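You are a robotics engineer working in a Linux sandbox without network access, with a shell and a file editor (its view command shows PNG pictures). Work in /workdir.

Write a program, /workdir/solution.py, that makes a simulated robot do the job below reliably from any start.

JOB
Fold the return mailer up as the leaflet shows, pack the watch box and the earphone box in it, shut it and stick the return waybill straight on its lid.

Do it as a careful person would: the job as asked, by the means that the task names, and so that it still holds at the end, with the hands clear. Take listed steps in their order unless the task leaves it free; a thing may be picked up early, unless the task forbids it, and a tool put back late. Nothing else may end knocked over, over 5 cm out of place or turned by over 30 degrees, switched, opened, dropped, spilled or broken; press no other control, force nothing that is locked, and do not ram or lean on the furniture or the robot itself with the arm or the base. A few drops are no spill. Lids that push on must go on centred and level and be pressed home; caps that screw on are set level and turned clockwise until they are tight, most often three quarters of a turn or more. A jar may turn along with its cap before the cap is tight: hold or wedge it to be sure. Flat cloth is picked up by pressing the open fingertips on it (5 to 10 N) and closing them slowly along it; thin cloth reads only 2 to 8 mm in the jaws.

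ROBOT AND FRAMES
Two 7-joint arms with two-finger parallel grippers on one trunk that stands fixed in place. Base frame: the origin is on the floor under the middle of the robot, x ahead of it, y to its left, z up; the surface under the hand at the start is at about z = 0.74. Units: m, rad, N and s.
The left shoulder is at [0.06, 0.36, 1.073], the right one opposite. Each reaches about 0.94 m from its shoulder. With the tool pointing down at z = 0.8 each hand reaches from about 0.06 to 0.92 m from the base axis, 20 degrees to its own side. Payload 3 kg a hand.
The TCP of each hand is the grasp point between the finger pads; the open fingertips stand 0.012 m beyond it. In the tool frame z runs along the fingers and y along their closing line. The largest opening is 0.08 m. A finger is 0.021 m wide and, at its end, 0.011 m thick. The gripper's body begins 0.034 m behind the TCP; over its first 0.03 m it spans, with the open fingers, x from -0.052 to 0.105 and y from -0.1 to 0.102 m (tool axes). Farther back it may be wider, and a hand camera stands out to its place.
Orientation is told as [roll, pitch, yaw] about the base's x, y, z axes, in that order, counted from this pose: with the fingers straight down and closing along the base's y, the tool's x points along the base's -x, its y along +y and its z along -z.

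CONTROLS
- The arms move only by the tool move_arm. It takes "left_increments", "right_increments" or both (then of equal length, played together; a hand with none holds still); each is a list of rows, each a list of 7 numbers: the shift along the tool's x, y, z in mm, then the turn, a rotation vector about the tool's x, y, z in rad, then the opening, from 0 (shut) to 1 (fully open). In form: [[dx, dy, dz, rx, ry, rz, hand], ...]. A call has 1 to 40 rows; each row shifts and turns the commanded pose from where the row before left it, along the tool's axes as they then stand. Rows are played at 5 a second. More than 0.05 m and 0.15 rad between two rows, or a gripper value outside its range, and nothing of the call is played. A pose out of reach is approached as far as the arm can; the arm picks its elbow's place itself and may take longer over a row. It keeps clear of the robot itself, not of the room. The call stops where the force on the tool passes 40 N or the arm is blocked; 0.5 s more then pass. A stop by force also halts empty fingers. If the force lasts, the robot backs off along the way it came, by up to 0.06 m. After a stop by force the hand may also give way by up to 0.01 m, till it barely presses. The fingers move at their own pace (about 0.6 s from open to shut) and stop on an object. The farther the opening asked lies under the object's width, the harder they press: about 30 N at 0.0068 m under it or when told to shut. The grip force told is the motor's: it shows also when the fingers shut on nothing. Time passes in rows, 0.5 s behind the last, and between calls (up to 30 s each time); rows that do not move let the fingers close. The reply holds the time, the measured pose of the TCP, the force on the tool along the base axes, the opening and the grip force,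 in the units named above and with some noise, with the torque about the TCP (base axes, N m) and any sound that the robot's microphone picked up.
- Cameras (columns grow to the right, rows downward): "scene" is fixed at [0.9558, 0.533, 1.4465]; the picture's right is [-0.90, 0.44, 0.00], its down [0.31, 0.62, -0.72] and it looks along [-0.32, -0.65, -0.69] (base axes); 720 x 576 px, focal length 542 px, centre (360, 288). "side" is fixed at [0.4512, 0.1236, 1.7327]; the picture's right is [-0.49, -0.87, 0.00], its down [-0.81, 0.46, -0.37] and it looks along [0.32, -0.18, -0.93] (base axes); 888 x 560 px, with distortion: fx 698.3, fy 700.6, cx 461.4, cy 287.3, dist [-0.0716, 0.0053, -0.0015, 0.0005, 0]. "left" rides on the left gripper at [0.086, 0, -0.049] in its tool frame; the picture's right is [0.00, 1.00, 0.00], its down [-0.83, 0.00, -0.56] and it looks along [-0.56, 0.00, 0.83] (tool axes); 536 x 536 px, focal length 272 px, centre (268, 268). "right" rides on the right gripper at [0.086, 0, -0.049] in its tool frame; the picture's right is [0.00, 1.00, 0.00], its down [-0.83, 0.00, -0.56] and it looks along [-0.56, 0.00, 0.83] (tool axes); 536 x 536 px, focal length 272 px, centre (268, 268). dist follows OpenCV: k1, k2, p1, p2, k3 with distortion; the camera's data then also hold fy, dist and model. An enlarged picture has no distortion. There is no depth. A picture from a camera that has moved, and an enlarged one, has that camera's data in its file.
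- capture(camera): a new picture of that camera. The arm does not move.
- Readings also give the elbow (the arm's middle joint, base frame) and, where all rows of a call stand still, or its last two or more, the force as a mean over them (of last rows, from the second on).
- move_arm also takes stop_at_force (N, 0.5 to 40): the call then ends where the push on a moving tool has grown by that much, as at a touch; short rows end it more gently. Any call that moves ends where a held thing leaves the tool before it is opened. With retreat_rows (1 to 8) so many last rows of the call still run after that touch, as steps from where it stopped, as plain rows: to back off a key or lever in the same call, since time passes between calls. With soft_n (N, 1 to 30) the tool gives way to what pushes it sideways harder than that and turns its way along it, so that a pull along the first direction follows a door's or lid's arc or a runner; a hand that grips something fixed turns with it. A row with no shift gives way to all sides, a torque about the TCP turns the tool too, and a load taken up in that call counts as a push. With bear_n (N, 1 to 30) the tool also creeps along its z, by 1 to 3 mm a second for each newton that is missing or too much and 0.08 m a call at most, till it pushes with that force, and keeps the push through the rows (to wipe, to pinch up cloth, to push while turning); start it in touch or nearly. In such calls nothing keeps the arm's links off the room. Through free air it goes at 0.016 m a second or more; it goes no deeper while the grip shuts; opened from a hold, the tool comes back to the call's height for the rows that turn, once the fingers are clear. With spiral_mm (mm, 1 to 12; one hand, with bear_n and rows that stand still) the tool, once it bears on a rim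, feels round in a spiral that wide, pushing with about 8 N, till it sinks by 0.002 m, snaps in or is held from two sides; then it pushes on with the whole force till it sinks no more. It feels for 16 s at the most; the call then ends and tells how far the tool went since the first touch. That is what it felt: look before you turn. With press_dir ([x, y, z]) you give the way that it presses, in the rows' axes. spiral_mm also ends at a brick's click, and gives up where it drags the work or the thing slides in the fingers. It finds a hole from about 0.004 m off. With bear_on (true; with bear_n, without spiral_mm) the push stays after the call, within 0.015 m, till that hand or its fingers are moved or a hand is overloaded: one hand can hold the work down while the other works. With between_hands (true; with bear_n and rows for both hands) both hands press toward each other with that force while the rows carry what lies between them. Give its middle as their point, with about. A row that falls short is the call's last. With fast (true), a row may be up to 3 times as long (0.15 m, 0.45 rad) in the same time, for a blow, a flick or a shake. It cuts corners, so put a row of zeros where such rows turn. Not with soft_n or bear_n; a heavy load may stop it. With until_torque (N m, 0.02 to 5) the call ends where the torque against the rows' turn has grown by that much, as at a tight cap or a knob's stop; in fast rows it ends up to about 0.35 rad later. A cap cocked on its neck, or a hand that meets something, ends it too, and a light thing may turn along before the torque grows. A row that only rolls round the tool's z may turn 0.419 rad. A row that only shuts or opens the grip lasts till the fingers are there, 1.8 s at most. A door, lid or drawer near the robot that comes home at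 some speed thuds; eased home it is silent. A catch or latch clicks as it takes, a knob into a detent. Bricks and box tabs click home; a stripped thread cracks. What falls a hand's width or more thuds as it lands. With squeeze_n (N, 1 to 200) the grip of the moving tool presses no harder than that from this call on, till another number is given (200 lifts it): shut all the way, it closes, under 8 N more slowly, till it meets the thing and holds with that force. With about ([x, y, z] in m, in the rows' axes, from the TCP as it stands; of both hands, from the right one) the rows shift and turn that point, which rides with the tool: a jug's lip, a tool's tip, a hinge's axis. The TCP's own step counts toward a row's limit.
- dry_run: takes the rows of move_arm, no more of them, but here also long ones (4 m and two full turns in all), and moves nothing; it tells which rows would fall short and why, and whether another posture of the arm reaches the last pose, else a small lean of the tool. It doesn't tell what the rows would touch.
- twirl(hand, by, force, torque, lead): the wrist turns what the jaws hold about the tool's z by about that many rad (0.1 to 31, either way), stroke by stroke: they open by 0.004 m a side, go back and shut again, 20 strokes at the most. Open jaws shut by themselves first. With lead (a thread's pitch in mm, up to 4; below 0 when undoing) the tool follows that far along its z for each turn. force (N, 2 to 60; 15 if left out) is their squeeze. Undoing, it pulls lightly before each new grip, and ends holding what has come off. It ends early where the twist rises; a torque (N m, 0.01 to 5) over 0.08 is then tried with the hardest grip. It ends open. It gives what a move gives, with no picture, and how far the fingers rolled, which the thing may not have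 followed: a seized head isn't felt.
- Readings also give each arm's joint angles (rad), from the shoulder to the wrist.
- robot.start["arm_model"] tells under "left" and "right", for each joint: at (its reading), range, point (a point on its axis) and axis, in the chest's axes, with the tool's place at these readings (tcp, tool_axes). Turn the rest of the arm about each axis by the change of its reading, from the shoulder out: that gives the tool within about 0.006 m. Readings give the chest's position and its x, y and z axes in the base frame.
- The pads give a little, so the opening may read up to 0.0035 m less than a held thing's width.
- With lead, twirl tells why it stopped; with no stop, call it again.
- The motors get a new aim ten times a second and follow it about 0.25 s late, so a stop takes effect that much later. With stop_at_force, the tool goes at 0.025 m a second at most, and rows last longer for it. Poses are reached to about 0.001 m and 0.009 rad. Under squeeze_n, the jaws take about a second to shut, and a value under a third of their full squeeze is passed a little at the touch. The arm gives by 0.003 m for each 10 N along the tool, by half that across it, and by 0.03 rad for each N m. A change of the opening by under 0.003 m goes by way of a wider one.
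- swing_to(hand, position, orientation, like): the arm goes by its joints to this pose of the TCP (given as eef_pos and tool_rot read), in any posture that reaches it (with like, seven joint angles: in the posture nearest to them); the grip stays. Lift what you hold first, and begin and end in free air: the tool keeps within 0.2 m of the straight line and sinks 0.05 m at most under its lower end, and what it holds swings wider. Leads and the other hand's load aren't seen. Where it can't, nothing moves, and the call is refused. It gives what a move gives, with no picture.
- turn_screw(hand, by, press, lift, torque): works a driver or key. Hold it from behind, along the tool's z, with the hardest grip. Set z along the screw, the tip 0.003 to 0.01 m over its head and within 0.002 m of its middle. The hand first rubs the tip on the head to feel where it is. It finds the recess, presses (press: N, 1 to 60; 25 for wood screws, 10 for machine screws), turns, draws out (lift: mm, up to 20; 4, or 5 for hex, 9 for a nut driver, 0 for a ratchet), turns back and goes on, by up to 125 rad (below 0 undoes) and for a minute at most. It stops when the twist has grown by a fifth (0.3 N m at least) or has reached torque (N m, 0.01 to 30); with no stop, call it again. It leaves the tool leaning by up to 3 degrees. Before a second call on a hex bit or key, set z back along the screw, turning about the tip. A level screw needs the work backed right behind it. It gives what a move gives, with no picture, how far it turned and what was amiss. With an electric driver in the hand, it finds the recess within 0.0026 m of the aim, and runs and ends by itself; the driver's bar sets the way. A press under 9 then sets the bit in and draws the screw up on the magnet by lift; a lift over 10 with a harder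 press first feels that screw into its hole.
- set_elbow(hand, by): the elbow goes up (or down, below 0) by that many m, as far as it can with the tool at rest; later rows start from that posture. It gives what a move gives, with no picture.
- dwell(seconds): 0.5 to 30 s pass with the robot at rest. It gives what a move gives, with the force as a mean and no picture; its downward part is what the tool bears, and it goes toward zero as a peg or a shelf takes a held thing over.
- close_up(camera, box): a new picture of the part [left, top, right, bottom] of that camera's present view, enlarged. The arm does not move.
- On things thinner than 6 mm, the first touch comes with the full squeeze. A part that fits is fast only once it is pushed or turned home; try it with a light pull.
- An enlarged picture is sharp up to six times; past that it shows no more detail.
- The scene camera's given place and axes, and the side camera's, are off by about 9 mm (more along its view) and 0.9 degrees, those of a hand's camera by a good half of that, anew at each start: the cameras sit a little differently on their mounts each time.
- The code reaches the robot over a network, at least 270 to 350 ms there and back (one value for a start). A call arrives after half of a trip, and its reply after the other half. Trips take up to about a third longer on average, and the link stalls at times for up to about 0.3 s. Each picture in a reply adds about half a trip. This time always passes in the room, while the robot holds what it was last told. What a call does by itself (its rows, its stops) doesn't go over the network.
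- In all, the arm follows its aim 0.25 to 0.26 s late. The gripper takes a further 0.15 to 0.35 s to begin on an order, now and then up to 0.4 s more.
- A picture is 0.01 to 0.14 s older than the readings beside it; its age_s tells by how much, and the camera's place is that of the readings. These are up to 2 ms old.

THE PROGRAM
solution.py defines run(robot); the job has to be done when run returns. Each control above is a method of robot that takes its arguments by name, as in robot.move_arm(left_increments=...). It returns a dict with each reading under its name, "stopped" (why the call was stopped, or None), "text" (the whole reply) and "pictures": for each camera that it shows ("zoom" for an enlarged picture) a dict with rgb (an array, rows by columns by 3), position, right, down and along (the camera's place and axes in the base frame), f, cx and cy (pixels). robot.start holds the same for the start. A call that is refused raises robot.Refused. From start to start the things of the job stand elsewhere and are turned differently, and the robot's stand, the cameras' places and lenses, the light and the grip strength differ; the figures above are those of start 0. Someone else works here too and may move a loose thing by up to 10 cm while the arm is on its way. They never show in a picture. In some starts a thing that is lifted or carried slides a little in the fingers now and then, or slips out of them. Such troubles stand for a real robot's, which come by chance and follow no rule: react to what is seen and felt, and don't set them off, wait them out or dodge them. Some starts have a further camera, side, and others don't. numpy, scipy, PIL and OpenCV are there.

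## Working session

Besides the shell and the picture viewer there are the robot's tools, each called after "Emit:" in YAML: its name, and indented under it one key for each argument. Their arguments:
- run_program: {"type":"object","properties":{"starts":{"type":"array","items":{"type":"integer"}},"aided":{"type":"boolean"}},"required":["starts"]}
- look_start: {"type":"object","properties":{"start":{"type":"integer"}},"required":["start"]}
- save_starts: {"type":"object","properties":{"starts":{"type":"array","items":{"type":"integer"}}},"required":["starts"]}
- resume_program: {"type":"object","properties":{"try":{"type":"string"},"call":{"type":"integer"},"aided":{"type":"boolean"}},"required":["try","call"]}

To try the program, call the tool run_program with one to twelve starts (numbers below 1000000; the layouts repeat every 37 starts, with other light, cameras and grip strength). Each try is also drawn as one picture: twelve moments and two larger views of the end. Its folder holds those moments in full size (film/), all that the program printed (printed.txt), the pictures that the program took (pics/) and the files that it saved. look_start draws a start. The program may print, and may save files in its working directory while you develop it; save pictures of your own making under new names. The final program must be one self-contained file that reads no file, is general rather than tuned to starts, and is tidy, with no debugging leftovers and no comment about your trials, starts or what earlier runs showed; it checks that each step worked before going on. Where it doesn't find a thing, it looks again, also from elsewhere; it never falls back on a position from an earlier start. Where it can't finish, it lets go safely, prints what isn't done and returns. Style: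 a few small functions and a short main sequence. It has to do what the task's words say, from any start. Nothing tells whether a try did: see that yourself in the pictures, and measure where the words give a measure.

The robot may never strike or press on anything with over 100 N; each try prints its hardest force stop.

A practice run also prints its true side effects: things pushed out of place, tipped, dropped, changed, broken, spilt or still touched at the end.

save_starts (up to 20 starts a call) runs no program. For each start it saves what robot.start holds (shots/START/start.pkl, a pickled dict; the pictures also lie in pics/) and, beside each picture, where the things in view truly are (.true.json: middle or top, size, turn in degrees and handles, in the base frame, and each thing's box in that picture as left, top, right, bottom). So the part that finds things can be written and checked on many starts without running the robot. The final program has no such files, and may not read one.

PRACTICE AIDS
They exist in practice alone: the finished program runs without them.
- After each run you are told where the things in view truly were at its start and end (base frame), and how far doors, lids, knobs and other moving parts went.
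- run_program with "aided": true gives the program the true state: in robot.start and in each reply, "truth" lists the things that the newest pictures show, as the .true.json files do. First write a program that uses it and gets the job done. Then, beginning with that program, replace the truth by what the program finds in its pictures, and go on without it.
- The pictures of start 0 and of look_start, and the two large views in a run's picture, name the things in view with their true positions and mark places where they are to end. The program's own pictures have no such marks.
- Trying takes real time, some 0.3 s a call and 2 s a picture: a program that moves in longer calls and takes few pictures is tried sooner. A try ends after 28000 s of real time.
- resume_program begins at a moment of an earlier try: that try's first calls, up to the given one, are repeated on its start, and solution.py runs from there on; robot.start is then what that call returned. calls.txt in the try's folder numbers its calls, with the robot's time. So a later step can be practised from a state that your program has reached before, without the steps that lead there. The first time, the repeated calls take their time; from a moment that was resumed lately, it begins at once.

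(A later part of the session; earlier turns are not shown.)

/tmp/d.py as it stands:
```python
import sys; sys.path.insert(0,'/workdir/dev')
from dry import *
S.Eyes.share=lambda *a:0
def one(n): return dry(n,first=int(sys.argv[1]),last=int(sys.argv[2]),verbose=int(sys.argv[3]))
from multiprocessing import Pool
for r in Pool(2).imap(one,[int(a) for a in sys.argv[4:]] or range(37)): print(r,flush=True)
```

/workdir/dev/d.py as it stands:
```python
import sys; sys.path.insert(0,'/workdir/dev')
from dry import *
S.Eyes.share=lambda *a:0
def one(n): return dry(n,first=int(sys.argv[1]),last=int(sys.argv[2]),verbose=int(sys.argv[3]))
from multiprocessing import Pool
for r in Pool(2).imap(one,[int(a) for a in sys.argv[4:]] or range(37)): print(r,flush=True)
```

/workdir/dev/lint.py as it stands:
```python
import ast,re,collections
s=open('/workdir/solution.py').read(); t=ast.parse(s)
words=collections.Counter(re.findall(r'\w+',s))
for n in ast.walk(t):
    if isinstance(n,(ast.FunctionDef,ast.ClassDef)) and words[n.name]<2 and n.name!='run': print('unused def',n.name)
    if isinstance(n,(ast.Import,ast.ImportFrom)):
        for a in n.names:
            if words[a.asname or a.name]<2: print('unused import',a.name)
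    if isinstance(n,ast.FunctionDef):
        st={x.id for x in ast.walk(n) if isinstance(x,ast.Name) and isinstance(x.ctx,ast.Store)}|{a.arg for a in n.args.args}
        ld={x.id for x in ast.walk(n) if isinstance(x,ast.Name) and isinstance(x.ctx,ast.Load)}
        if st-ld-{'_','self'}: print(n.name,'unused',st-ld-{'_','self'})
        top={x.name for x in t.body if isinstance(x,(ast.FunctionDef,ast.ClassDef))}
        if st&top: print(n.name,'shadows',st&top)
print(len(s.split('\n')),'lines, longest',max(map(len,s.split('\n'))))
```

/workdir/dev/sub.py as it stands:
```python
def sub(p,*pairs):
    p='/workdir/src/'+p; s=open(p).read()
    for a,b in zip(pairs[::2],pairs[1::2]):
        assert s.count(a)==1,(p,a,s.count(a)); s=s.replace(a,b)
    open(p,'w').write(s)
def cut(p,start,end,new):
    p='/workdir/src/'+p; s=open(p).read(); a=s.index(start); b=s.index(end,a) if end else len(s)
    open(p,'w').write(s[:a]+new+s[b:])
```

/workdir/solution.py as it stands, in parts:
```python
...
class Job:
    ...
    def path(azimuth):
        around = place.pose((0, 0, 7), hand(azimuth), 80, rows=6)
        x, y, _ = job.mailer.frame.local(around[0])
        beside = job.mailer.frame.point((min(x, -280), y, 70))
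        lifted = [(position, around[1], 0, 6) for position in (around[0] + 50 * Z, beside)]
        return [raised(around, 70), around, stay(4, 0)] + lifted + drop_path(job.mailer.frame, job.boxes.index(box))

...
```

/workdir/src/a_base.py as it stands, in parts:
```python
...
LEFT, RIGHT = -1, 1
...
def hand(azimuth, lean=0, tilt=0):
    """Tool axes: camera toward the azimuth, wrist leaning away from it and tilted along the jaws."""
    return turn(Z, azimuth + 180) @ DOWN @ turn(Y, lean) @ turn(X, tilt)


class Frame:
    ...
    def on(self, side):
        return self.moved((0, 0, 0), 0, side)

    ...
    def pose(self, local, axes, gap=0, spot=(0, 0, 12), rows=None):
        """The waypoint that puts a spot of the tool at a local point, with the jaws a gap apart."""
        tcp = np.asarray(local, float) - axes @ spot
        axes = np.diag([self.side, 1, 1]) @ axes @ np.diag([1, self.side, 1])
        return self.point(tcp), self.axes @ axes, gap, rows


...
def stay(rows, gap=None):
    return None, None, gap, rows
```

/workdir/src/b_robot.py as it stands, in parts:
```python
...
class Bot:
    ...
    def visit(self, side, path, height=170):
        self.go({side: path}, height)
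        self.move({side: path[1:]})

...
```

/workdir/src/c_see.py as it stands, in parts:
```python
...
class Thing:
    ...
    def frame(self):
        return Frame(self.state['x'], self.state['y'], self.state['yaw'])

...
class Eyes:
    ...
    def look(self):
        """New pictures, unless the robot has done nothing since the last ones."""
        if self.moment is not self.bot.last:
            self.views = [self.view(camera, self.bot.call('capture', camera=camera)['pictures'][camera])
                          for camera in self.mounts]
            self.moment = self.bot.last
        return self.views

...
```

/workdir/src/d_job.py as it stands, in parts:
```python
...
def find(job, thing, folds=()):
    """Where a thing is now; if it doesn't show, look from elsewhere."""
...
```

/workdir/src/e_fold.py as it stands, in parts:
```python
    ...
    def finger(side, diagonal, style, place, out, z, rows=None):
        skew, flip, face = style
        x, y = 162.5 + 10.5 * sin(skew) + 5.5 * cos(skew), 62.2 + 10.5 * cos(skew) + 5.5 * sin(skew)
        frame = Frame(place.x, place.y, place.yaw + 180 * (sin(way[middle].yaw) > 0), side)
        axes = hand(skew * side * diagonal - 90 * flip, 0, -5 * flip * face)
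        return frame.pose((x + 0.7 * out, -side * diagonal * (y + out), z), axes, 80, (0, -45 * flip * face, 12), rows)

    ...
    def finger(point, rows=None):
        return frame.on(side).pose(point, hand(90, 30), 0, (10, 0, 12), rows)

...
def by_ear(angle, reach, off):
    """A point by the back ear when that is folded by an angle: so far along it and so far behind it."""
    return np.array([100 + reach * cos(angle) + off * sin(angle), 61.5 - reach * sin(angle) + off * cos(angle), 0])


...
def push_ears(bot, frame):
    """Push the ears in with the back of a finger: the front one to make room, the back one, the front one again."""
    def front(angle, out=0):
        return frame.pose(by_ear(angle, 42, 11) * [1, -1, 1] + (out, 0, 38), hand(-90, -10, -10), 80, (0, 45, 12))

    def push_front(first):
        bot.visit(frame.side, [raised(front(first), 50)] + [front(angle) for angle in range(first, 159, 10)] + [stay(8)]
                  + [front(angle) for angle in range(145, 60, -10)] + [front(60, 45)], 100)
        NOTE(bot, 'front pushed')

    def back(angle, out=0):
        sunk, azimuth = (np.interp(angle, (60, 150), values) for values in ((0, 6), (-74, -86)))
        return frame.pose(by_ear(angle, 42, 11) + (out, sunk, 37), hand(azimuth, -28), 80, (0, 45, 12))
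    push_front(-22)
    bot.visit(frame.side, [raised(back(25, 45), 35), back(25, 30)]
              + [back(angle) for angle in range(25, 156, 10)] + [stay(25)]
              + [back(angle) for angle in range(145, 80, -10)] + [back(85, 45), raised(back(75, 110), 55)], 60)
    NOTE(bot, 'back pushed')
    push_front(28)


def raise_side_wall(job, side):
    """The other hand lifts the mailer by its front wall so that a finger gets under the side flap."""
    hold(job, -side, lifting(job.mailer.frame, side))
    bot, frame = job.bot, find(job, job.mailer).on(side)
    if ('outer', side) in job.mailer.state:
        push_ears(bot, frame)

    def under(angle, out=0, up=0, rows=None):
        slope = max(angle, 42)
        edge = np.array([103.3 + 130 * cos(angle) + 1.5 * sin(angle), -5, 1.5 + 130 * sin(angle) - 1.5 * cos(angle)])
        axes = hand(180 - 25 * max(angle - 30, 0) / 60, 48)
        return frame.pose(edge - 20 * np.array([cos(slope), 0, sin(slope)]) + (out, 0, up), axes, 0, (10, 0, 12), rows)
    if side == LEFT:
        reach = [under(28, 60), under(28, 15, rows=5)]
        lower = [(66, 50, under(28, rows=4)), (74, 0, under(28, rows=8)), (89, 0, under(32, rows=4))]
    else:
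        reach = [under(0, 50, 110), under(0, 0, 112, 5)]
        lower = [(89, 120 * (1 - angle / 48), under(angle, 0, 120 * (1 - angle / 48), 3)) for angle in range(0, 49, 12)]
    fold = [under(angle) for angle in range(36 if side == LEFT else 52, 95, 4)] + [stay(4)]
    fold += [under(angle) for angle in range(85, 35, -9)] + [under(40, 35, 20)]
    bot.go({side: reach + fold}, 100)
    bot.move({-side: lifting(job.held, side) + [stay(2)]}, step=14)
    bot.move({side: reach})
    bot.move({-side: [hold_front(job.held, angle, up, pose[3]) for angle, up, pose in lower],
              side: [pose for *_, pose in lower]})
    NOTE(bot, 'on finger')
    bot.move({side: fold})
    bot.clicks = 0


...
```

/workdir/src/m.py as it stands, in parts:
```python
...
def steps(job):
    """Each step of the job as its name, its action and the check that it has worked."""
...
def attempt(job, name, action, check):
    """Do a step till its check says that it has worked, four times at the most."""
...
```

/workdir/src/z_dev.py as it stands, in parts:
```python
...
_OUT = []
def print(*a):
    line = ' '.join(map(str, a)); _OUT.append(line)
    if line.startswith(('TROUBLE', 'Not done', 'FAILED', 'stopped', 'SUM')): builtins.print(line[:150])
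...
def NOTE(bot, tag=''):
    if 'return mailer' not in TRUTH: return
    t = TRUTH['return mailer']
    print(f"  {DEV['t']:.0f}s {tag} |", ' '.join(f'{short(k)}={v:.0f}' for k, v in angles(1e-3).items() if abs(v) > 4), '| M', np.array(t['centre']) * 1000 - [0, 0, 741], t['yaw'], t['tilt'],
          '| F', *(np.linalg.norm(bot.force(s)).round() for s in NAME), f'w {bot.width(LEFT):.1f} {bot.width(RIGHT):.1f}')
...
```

View /tmp/a.png

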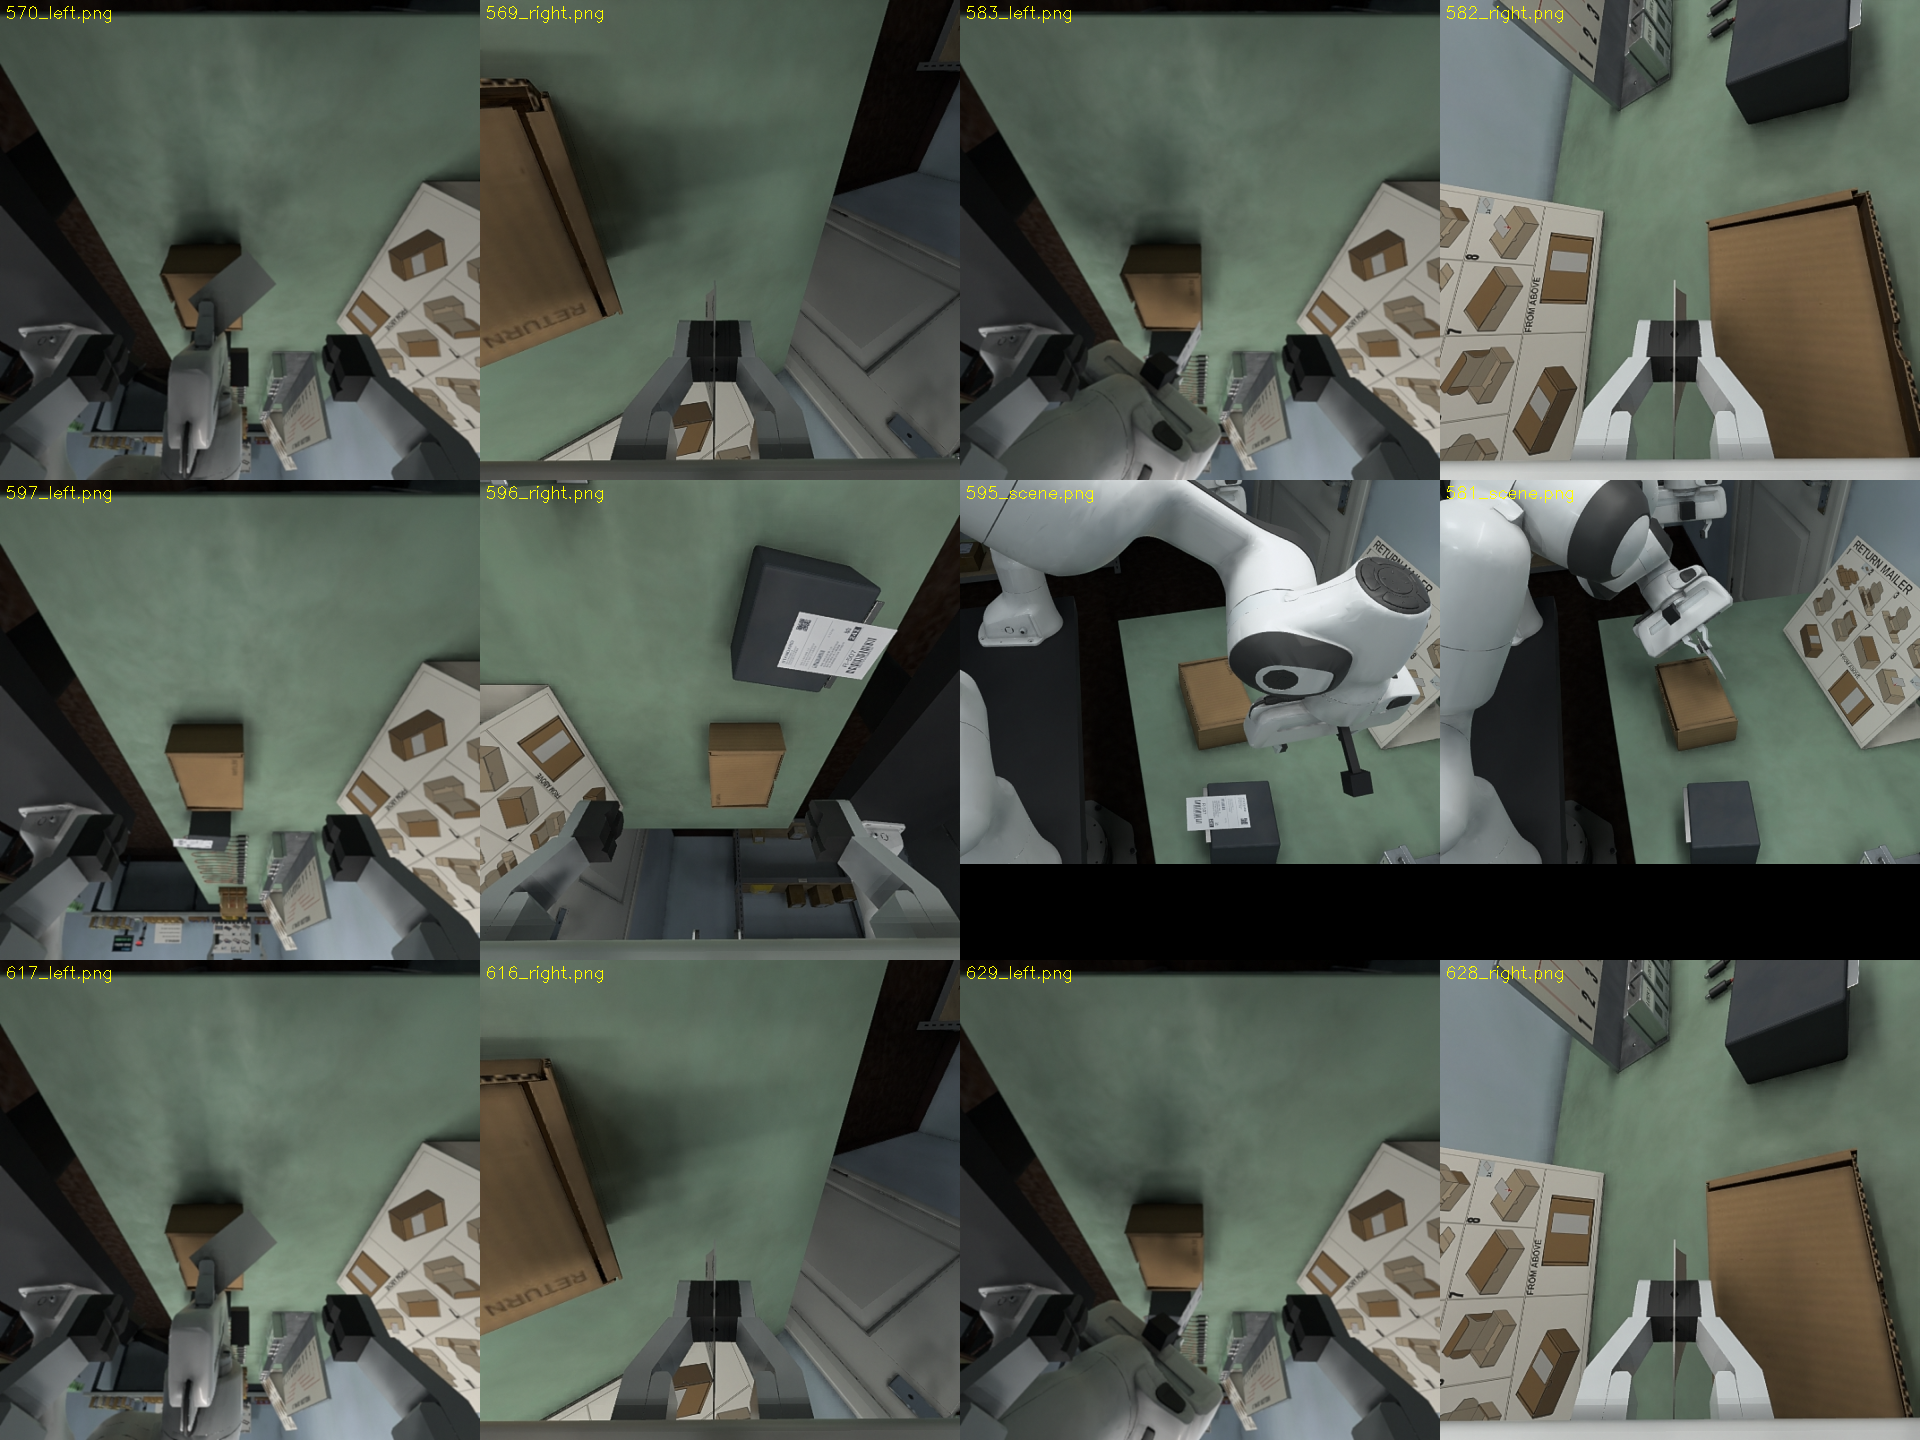

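```bash
cd /workdir && python3 - <<'E'
import cv2,numpy as np,glob
def crop(n,box):
    im=cv2.imread(glob.glob(f'runs/080_start182/pics/{n}_*.png')[0])[box[1]:box[3],box[0]:box[2]]
    im=cv2.resize(im,(600,600),interpolation=cv2.INTER_CUBIC); im=np.clip(im*1.5,0,255).astype(np.uint8); cv2.putText(im,str(n),(5,20),0,.7,(0,255,255),2); return im
ims=[crop(534,(190,190,420,420)),crop(535,(130,190,360,420)),crop(550,(220,230,380,390)),crop(551,(150,230,310,390)),crop(582,(270,190,536,456)),crop(628,(270,190,536,456)),crop(581,(280,230,450,400)),crop(627,(280,230,450,400)),crop(596,(220,230,380,390))]
cv2.imwrite('/tmp/a.png',np.vstack([np.hstack(ims[i:i+3]) for i in (0,3,6)]))
E
sed -n 470,516p runs/080_start182/calls.txt | tr '\n' ';' | sed 's/ s / /g; s/capture/c/g'; grep -h "shut\|home" runs/07[01]*/dev.txt | cut -c1-250 | grep -v '^==' | tail -30
```

```text
470 1129.9 swing_to;471 1131.4 swing_to;472 1131.8 c;473 1132.4 c;474 1133.0 c;475 1133.5 c;476 1140.3 move_arm;477 1140.7 c;478 1141.2 c;479 1141.8 c;480 1142.4 c;481 1150.8 move_arm;482 1164.9 move_arm;483 1167.4 move_arm;484 1172.9 move_arm;485 1180.3 move_arm;486 1180.7 c;487 1181.3 c;488 1181.9 c;489 1182.4 c;490 1187.0 move_arm;491 1188.7 swing_to;492 1190.2 swing_to;493 1191.8 swing_to;494 1193.4 swing_to;495 1195.0 swing_to;496 1198.7 move_arm;497 1199.0 c;498 1199.6 c;499 1200.2 c;500 1200.7 c;501 1207.5 move_arm;502 1209.8 swing_to;503 1210.3 c;504 1210.9 c;505 1211.5 c;506 1212.0 c;507 1222.3 move_arm;508 1228.4 move_arm;509 1235.1 move_arm;510 1237.7 move_arm;511 1241.1 move_arm;512 1243.5 swing_to;513 1243.8 c;514 1244.4 c;515 1245.0 c;516 1245.5 c;Not done: folding the right wing, folding the left wing, shutting the lid, laying the waybill on the lid, pressing the waybill on
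Not done: folding the left ears, raising the left wall, locking the left wall, folding the right ears, raising the right wall, locking the right wall, packing the earphone box, packing the watch box, folding the tuck flap, folding the right wing, fol
Not done: packing the earphone box, packing the watch box, folding the tuck flap, folding the right wing, folding the left wing, shutting the lid, laying the waybill on the lid, pressing the waybill on
TROUBLE 1095s #428 the arm finds no way ['shut_lid:1271', 'approach:739', 'go:366', 'leap:346']
```

View /tmp/a.png

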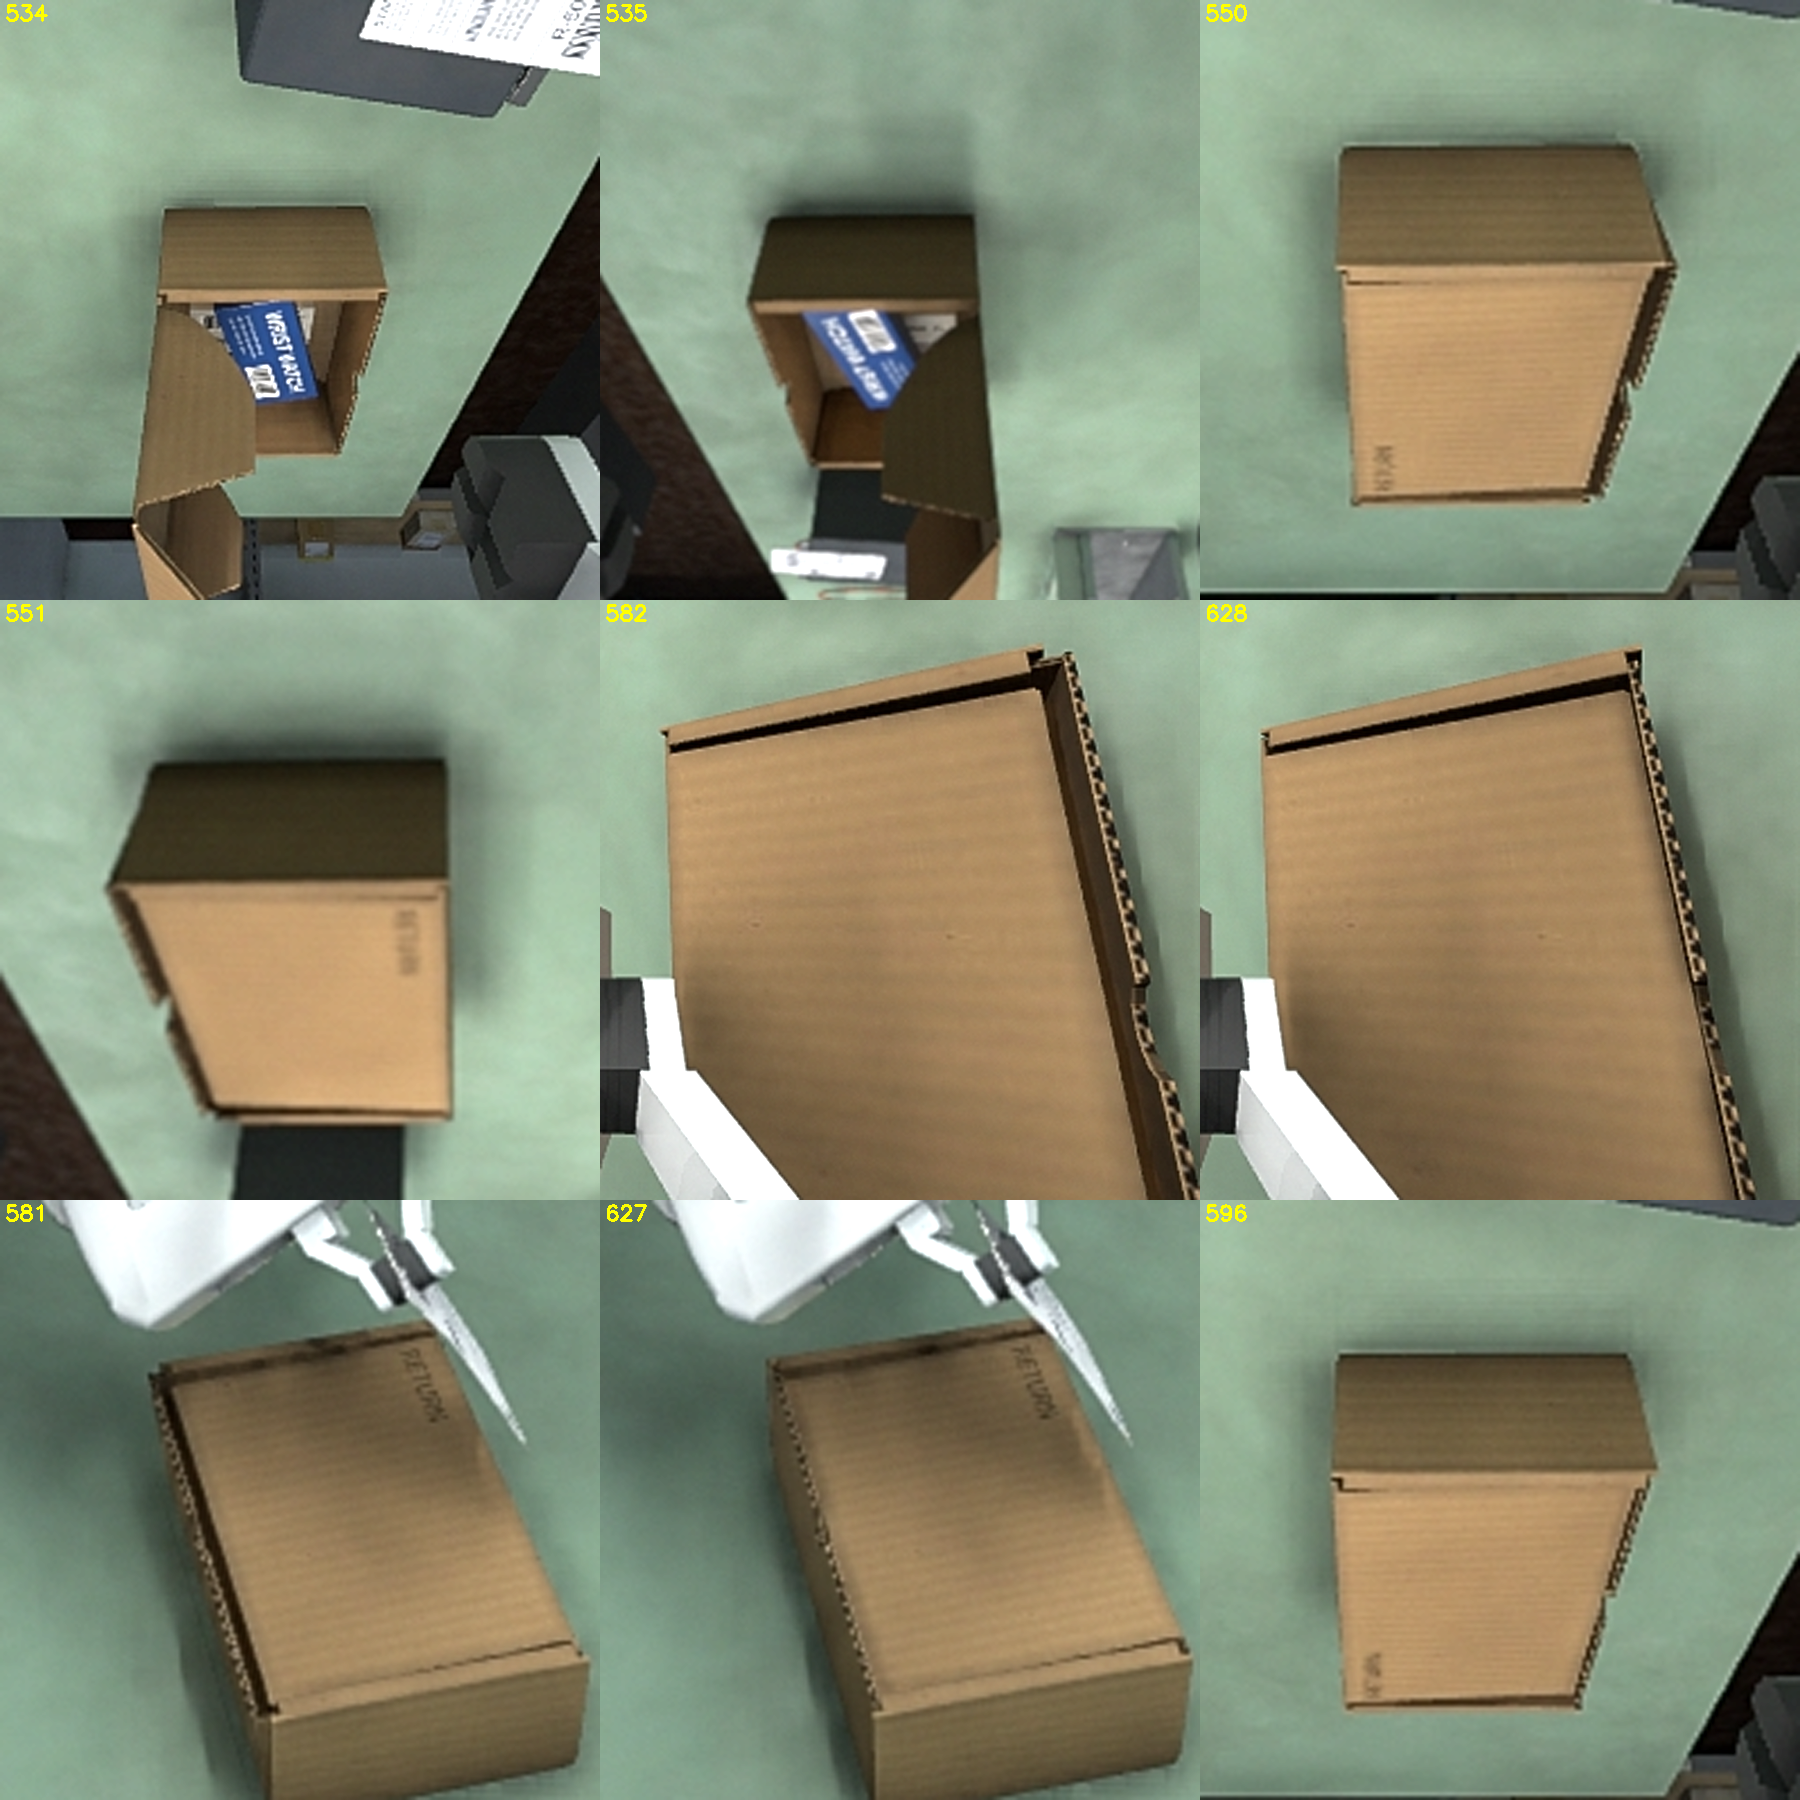

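```bash
cd /workdir && grep -H " end |" runs/067*/dev.txt runs/07[01]*/dev.txt | sed -E 's/runs\///; s/\/dev.txt//' | awk '{o=$1; for(i=1;i<=NF;i++) if($i ~ /^(front|back|lid|tuck|Lwing|Rwing)=/) o=o" "$i; print o}'; grep -A12 "== .*shutting" runs/071_start4/dev.txt | cut -c1-260
cat > /tmp/p2.py <<'E'
def probe(job):
    todo = list(steps(job)); bot = job.bot; frame = find(job, job.mailer).on(LEFT); NOTE(job.bot, 'start')
    def inner(angle, up=0): return frame.pose(by_ear(angle, 42, -11) * [1, -1, 1] + (0, 0, 38 + up), hand(-90, -10, -10), 80, (0, 45, 12))
    bot.visit(LEFT, [inner(110, 60), inner(110)] + [inner(a) for a in range(100, 14, -10)] + [stay(6), inner(50), inner(80), inner(100), inner(100, 60)], 110)
    job.eyes.look(); NOTE(bot, 'pulled out')
    print('== raise', attempt(job, *todo[5])); NOTE(job.bot, 'raised')
    if job.mailer.state['outer', LEFT] > 31:
        todo[6][1](job); job.eyes.look(); NOTE(job.bot, 'rolled'); print('clicks', job.bot.clicks)
    _OUT[:] = [l for l in _OUT if 'pressed' not in l]
E
sh dev/mk183.sh /tmp/p2.py
```

```text
067_start0:
067_start11:
067_start14: Rwing=89 lid=92
067_start17: Rwing=90
067_start2:
067_start20:
067_start23: Rwing=92
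067_start26: Rwing=92 back=91 lid=91 tuck=88
067_start35:
067_start5: Rwing=90
067_start7: Rwing=91 lid=91 back=91
067_start9: Rwing=92 back=91 front=84 lid=91
070_start0: Lwing=101 Rwing=89
070_start1: Rwing=91 Lwing=103 back=89 lid=93
070_start11: Rwing=90 back=91 lid=91
070_start12: Rwing=90 lid=91
070_start2: Rwing=90 Lwing=103
070_start20: Rwing=89
070_start21: Rwing=90
070_start3: Rwing=91 lid=91
070_start31: front=84 tuck=88 lid=92 back=91 Rwing=91
070_start34: Lwing=4 tuck=47
070_start35: front=65 back=86
070_start6:
071_start15: Rwing=92 lid=91 Lwing=103 back=91
071_start16: Lwing=101 Rwing=90
071_start24: back=91 lid=91 Rwing=90
071_start28: Rwing=89 lid=91 tuck=88 back=91 front=89
071_start30: Rwing=91 lid=91
071_start32: Rwing=91 lid=91
071_start36: Rwing=92 lid=92
071_start4: Lwing=103 Rwing=92 lid=92
071_start43: Rwing=90 back=91 front=89 lid=91 tuck=88
071_start71: Rwing=90 lid=91 back=91 tuck=88 front=88
071_start72: Rwing=91 back=91 lid=91 tuck=88
071_start8: Rwing=89 back=90 lid=92
== 1037s #397 shutting the lid [510.3   0.9 -84.4] 386.0 437.118930312805
   ~ 1044s watch box moved [483.   1. 771. -93.] -> [497.   7. 770. -77.]
  1077s bent | Rtop=81 Rinner=98 Linner=99 Ltop=80 Lbear=90 front=89 Lwing=103 Rwing=92 back=88 lid=12 tuck=110 | M [503.   1.   0.] -89.0 0 | F 5.0 0.0 w 44.3 79.9
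  1083s entered | Rtop=81 Rinner=98 Linner=99 Ltop=80 front=89 Lwing=103 Lfear=90 Rwing=92 back=91 lid=67 tuck=110 | M [505.   1.   0.] -88.0 0 | F 3.0 0.0 w 44.7 79.9
  1096s see mailer  err [0.4 0.6 0.4] lid=90/91 tuck=88/88 cpu 2.6
== 1096s #421 laying the waybill on the lid [499.4   1.6 -88.6] 386.0 437.118930312805
  1120s pinched | Rtop=81 Router=90 Rinner=98 Rfear=90 Ltop=80 front=84 lid=91 tuck=88 | M [499.   1.   0.] -89.0 0 | F 0.0 4.0 w 80.0 0.6
   label [-0.9 -3.9 99. ] -0.4353893779112923 45 age 0
   held [-2.  -5.2  3.4] 0.77 true [ 0.  -3.6 -4.8] 150.0 116
   label [  1.1  33.3 152. ] 1.6887604823415785 61 age 0
  1165s pinned | Rtop=81 Router=90 Rinner=98 Rfear=90 Ltop=80 Louter=90 front=90 Lwing=103 Lfear=90 Rwing=92 back=91 lid=91 tuck=88 | M [499.   1.   0.] -89.0 0 | F 13.0 8.0 w 80.1 0.6
   label [-0.4 11.3 79. ] 2.6887604823415785 5 age 0
  1176s laid | Rtop=81 Router=90 Rinner=98 Rfear=90 Linner=99 Ltop=80 Louter=90 front=90 Rwing=92 back=91 lid=91 tuck=88 | M [504.   0.   0.] -89.0 0 | F 1.0 1.0 w 80.0 23.4
```

Emit:
resume_program:
  try: "080_start183"
  call: 152
  aided: true

```text
start 183: the program ran to its end; ended at 851 s after 160 calls; force stops 1, the hardest at 40 N; side effects: return box front is still touched; picture: runs/082_start183/film.png
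truly, at the start (base frame, m): return mailer middle [0.608, -0.071, 0.741], turned -123.0 degrees; watch box middle [0.52, 0.157, 0.749], turned 90.0 degrees; return mailer inside top [0.611, -0.073, 0.743], turned -123.0 degrees; earphone box middle [0.75, 0.181, 0.749], turned 14.0 degrees; return waybill middle [0.726, -0.466, 0.815], turned -113.0 degrees; return mailer right back ear middle [0.616, -0.228, 0.741], turned to 0.0 degrees (shut 90.0, open 0.0); return mailer right wall top middle [0.516, -0.214, 0.741], turned to 0.0 degrees (shut 90.0, open 0.0); return mailer right outer wall middle [0.535, -0.185, 0.741], turned to 0.0 degrees (shut 90.0, open 0.0); return mailer right inner wall middle [0.498, -0.243, 0.741], turned to 0.0 degrees (shut 90.0, open 0.0); return mailer left front ear middle [0.599, 0.086, 0.741], turned to -0.0 degrees (shut 90.0, open 0.0); return mailer right lid wing middle [0.702, -0.268, 0.741], turned to 0.0 degrees (shut 90.0, open 0.0); return mailer right front ear middle [0.462, -0.129, 0.741], turned to -0.0 degrees (shut 90.0, open 0.0); return mailer back wall middle [0.686, -0.121, 0.741], turned to -0.0 degrees (shut 90.0, open 0.0); return mailer left inner wall middle [0.718, 0.101, 0.741], turned to 0.0 degrees (shut 90.0, open 0.0); return mailer left wall top middle [0.699, 0.072, 0.741], turned to 0.0 degrees (shut 90.0, open 0.0); return mailer left outer wall middle [0.68, 0.043, 0.741], turned to 0.0 degrees (shut 90.0, open 0.0)
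truly, at the end (base frame, m): return mailer middle [0.569, -0.036, 0.742], turned -91.0 degrees; watch box middle [0.45, 0.134, 0.749], turned 74.0 degrees; return mailer inside top [0.573, -0.036, 0.744], turned -91.0 degrees; earphone box middle [0.75, 0.181, 0.749], turned 14.0 degrees; return waybill middle [0.726, -0.466, 0.815], turned -113.0 degrees; return mailer right front ear middle [0.505, -0.163, 0.773], turned to -0.2 degrees (shut 90.0, open 0.0); return mailer front wall middle [0.507, -0.035, 0.774], turned to 88.3 degrees (shut 90.0, open 0.0); return mailer right outer wall middle [0.567, -0.171, 0.742], turned to 0.8 degrees (shut 90.0, open 0.0); return mailer left inner wall middle [0.571, 0.14, 0.778], turned to 1.3 degrees (shut 90.0, open 0.0); return mailer left lid wing middle [0.654, 0.078, 0.864], turned to -0.2 degrees (shut 90.0, open 0.0); return mailer right wall top middle [0.567, -0.206, 0.743], turned to 0.5 degrees (shut 90.0, open 0.0); return mailer left wall top middle [0.571, 0.131, 0.745], turned to 74.1 degrees (shut 90.0, open 0.0); return mailer left back ear middle [0.61, 0.063, 0.776], turned to 91.3 degrees (shut 90.0, open 0.0); return mailer left front ear middle [0.535, 0.065, 0.773], turned to 87.8 degrees (shut 90.0, open 0.0); return mailer right back ear middle [0.637, -0.164, 0.771], turned to -4.7 degrees (shut 90.0, open 0.0); return mailer left outer wall middle [0.571, 0.099, 0.742], turned to -0.3 degrees (shut 90.0, open 0.0)
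truly, parts that move: return mailer right back ear turns from 90 (shut) to 0 (open) degrees: 0 at the start, -5 to 0 on the way, -4.7 at the end; return mailer right wall top turns from 90 (shut) to 0 (open) degrees: 0 at the start, 0 to 0.5 on the way, 0.5 at the end; return mailer right outer wall turns from 90 (shut) to 0 (open) degrees: 0 at the start, 0 to 2.3 on the way, 0.8 at the end; return mailer right inner wall turns from 90 (shut) to 0 (open) degrees: 0 at the start, 0 to 0 on the way, -0 at the end; return mailer left front ear turns from 90 (shut) to 0 (open) degrees: -0 at the start, -0 to 93.7 on the way, 87.8 at the end; return mailer right lid wing turns from 90 (shut) to 0 (open) degrees: 0 at the start, 0 to 0.3 on the way, 0.2 at the end; return mailer right front ear turns from 90 (shut) to 0 (open) degrees: -0 at the start, -0.3 to -0 on the way, -0.2 at the end; return mailer back wall turns from 90 (shut) to 0 (open) degrees: -0 at the start, -0 to 85.4 on the way, 80.1 at the end
3.   1.] -90.0 0 | F 1.0 1.0 w 80.3 2.8
  548s on finger | front=88 Rbear=-5 Lfear=86 Lbear=89 Ltop=64 | M [564. -33.   1.] -90.0 0 | F 0.0 1.0 w 0.1 2.8
  562s see mailer  err [ 3.9 -3.5 -0.4] Louter=31/2 Ltop=0/59 cpu 3.7
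raising the left wall: it has not worked
  562s see mailer  err [ 3.5 -3.  -0.4] Louter=30/2 Ltop=0/59 cpu 1.8
  562s see mailer  err [ 4.  -3.2 -0.3] Louter=31/2 Ltop=0/59 cpu 1.1
  594s front pushed | front=89 Rbear=-5 Lfear=88 Lbear=89 Ltop=65 | M [564. -34.   1.] -90.0 0 | F 1.0 1.0 w 80.2 2.8
   ! 598s #74 stopped in row 3 (left hand): the force on the tool passed its limit at 40 N (the readings are from after the stop); the commanded pose is now the measured one
raising the left wall: stopped in row 3 (left hand): the force on the tool passed its limit at 40 N (the readings are from after the stop); the commanded pose is now the measured one
TROUBLE 598s #74 stopped in row 3 (left hand): the force on the tool passed its limit at 40 N (the readings are from after the stop); the commanded pose is now the measured one ['raise_side_wall:1151'
  598s at trouble | front=89 Rbear=-5 Lfear=88 Lbear=89 Ltop=69 | M [565. -35.   1.] -90.0 0 | F 0.0 1.0 w 80.2 2.8
  618s see mailer  err [ 3.2 -1.7 -0.6] Lfear=78/88 Louter=40/2 Ltop=0/69 cpu 3.5
  647s see mailer  err [ 5.  -2.9 -0.9] Lfear=78/88 cpu 1.8
  673s front pushed | front=88 Rbear=-5 Lfear=88 Lbear=89 Ltop=64 | M [568. -36.   1.] -91.0 0 | F 1.0 1.0 w 80.2 2.8
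  689s back pushed | front=88 Rbear=-5 back=72 Ltop=60 | M [568. -36.   1.] -91.0 0 | F 0.0 1.0 w 80.2 2.8
  699s front pushed | front=88 Rbear=-5 Lfear=88 Lbear=91 Ltop=65 | M [568. -36.   1.] -90.0 0 | F 0.0 1.0 w 80.2 2.8
  721s on finger | front=88 Rbear=-5 Lfear=88 Lbear=91 Ltop=65 | M [569. -36.   1.] -91.0 0 | F 1.0 1.0 w 0.1 2.8
  735s see mailer  err [ 5.5 -2.6 -0.3] Lfear=78/88 Louter=42/2 Ltop=0/73 cpu 1.4
== raise True
  735s raised | front=88 Rbear=-5 back=74 Lfear=88 Lbear=91 | M [569. -36.   1.] -91.0 0 | F 1.0 0.0 w 79.3 2.8
  735s see mailer  err [ 5.7 -2.1 -0.3] Lfear=78/88 Louter=42/2 Ltop=0/73 cpu 1.1
  735s see mailer  err [ 5.5 -2.7 -0.3] Lfear=78/88 Louter=42/2 Ltop=0/73 cpu 1.1
  751s nudged | front=88 Rbear=-5 back=83 Lfear=88 | M [569. -36.   1.] -91.0 0 | F 1.0 2.0 w 0.0 2.8
  773s down | front=88 back=79 Lfear=87 Lbear=91 Ltop=74 | M [569. -36.   1.] -91.0 0 | F 1.0 2.0 w 18.1 2.8
  848s rolled | front=88 Rbear=-5 Lfear=88 Lbear=91 Ltop=74 | M [569. -36.   1.] -91.0 0 | F 0.0 0.0 w 30.2 2.8
clicks 0
```

```bash
cd /workdir && head -12 runs/082_start183/dev.txt 2>/dev/null | cut -c1-200 || true; head -12 runs/082_start183/printed.txt | cut -c1-200; python3 - <<'E'
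import sys; sys.path.insert(0,'/workdir/dev')
from sub import *
sub('e_fold.py',"""    if ('outer', side) in job.mailer.state:
        push_ears(bot, frame)
""","",
'''    """Push the ears in with the back of a finger: the front one to make room, the back one, the front one again."""
''','''    """Push the ears in with the back of a finger. The front one goes first, to make room for the hand, and again last.

    An ear that stood out over the side flap would hold that down.
    """
''')
E
./mk; time python3 dev/d.py 1 99 0 35 0 34 2>&1 | tail -8; ./mk final=1; python3 dev/lint.py; diff bak/final_080.py solution.py
```

```text
TROUBLE 598s #74 stopped in row 3 (left hand): the force on the tool passed its limit at 40 N (the readings are from after the stop); the commanded po
held [564.9 -29.3   0.7] -90.09506436308652
  396s start | front=88 Rbear=-5 back=72 Lfear=69 Lbear=82 | M [565. -34.   1.] -90.0 1 | F 1.0 1.0 w 79.8 2.8
  418s pulled out | front=88 Rbear=-5 Lfear=41 Lbear=82 | M [565. -34.   1.] -90.0 1 | F 1.0 1.0 w 79.8 2.8
  454s on finger | front=87 Rbear=-5 Lfear=39 Lbear=82 Louter=6 Ltop=30 Linner=14 | M [567. -31.   5.] -90.0 2 | F 3.0 3.0 w 0.0 2.9
  467s see mailer  err [ 2.1 -3.6 -0.2] Lfear=80/41 Louter=24/4 Ltop=0/36 cpu 2.9
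raising the left wall: it has not worked
  467s see mailer  err [ 1.8 -4.4 -0.2] Lfear=80/41 Louter=24/4 Ltop=0/36 cpu 1.4
  467s see mailer  err [ 1.7 -4.3 -0.2] Lfear=80/41 Louter=23/4 Ltop=0/36 cpu 1.5
  501s front pushed | front=89 Rbear=-5 Lfear=82 Lbear=82 Ltop=66 | M [564. -33.   1.] -90.0 0 | F 1.0 1.0 w 80.3 2.8
  515s back pushed | front=89 Rbear=-5 back=70 Ltop=58 | M [565. -33.   1.] -90.0 0 | F 2.0 1.0 w 80.3 2.8
  525s front pushed | front=89 Rbear=-5 Lfear=86 Lbear=89 Ltop=64 | M [565. -33.   1.] -90.0 0 | F 1.0 1.0 w 80.3 2.8
35 E435 1011s [0.21, 26.09]   (525,-130)[66, 28, -10] s-<35++19><35++15> (525,-130)[94, 130, -10] (555,-90)[94, 99, -18] (555,-90)[85, 46, -18] (545,-30) (505,-110) (505,-130)
     raising the front wall: watch box 0 finger [553.  92. 757.   8.]
     raising the back wall: watch box -21 finger [510. 112. 746.   8.]
0 E485 1112s [0.05, 33.13] ('raise_front_wall:1017>bring_to_edge:1006>find_way:872>find:793>park:783>play:306>call:240', (0.05, 'l7'))  (575,-130) s+<35-+15><35-+15> (575,-130) s-<35-+55><35-+15> (575,-130) s+<80--100><35++15> (575,-130) (560,-120) (560,-70)[81, 163, -19] (560,-70)[103, 212, -19] (560,-10) (540,-130) drag[-63.   9.] (540,-130)
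     raising the front wall: watch box -1 finger [626. 119. 750.   8.]
     raising the back wall: watch box -4 finger [613. 136. 764.   9.]
34 E285 1192s [0.11, 28.36]   (375,-30) s-<80+-100><35++48> (375,-30) (445,-30) (495,0)[35, 52, -12] (495,0)[42, 106, -12] (525,90) (470,-60) drag[-41.  10.] (470,-80)
1552 lines, longest 120
1098a1099,1103
> def by_ear(angle, reach, off):
>     """A point by the back ear when that is folded by an angle: so far along it and so far behind it."""
>     return np.array([100 + reach * cos(angle) + off * sin(angle), 61.5 - reach * sin(angle) + off * cos(angle), 0])
> 
> 
1100c1105
<     """Hook the back ear from under the wing, then push both ears in with the back of a finger."""
---
>     """Hook the back ear from under the wing, then push both ears in."""
1104,1110c1109
<     bot, frame = job.bot, find(job, job.mailer).on(side)
< 
<     def around(angle, reach, off):
<         return np.array([100 + reach * cos(angle) + off * sin(angle), 61.5 - reach * sin(angle) + off * cos(angle), 0])
< 
<     def front(angle, out=0):
<         return frame.pose(around(angle, 42, 11) * [1, -1, 1] + (out, 0, 38), hand(-90, -10, -10), 80, (0, 45, 12))
---
>     frame = find(job, job.mailer).on(side)
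1115c1114,1131
<         return frame.pose(around(angle, reach, 3) + (out, back, 45), hand(azimuth, lean, tilt), gap, (0, gap / 2, 8))
---
>         return frame.pose(by_ear(angle, reach, 3) + (out, back, 45), hand(azimuth, lean, tilt), gap, (0, gap / 2, 8))
>     job.bot.visit(side, [raised(hook(-35, 45, 14), 50), hook(-35, 20, 14), hook(-35, 0, 14)]
>                   + [hook(angle) for angle in range(-30, 91, 10)] + [stay(4)]
>                   + [hook(angle) for angle in range(75, 20, -15)] + [hook(25, 30), raised(hook(25, 75, -60), 60)], 90)
>     push_ears(job.bot, frame)
> 
> 
> def push_ears(bot, frame):
>     """Push the ears in with the back of a finger. The front one goes first, to make room for the hand, and again last.
> 
>     An ear that stood out over the side flap would hold that down.
>     """
>     def front(angle, out=0):
>         return frame.pose(by_ear(angle, 42, 11) * [1, -1, 1] + (out, 0, 38), hand(-90, -10, -10), 80, (0, 45, 12))
> 
>     def push_front(first):
>         bot.visit(frame.side, [raised(front(first), 50)] + [front(angle) for angle in range(first, 159, 10)] + [stay(8)]
>                   + [front(angle) for angle in range(145, 60, -10)] + [front(60, 45)], 100)
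1119,1126c1135,1137
<         return frame.pose(around(angle, 42, 11) + (out, sunk, 37), hand(azimuth, -28), 80, (0, 45, 12))
< 
<     bot.visit(side, [raised(hook(-35, 45, 14), 50), hook(-35, 20, 14), hook(-35, 0, 14)]
<               + [hook(angle) for angle in range(-30, 91, 10)] + [stay(4)]
<               + [hook(angle) for angle in range(75, 20, -15)] + [hook(25, 30), raised(hook(25, 75, -60), 60)], 90)
<     bot.visit(side, [raised(front(-22), 50)] + [front(angle) for angle in range(-22, 159, 10)] + [stay(8)]
<               + [front(angle) for angle in range(145, 60, -10)] + [front(60, 45)], 100)
<     bot.visit(side, [raised(back(25, 45), 35), back(25, 30)]
---
>         return frame.pose(by_ear(angle, 42, 11) + (out, sunk, 37), hand(azimuth, -28), 80, (0, 45, 12))
>     push_front(-22)
>     bot.visit(frame.side, [raised(back(25, 45), 35), back(25, 30)]
1128a1140
>     push_front(28)
1504c1516
<         yield f'raising the {name} wall', partial(raise_side_wall, side=side), folded({('outer', side): 42}, 0.6)
---
>         yield f'raising the {name} wall', partial(raise_side_wall, side=side), folded({('outer', side): 42})
real	1m23.923s
user	1m57.859s
sys	0m18.389s
```

```bash
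cd /workdir && cp solution.py bak/final_083.py && rm -rf bak/src_083 && cp -r src bak/src_083 && ls runs | sed 's/.*start//' | sort -nu | tr '\n' ' '
```

```text
0 1 2 3 4 5 6 7 8 9 11 12 14 15 16 17 20 21 22 23 24 26 28 30 31 32 34 35 36 37 43 71 72 121 124 125 128 129 130 133 134 136 138 140 144 148 149 150 153 155 157 163 174 175 180 182 183 
```

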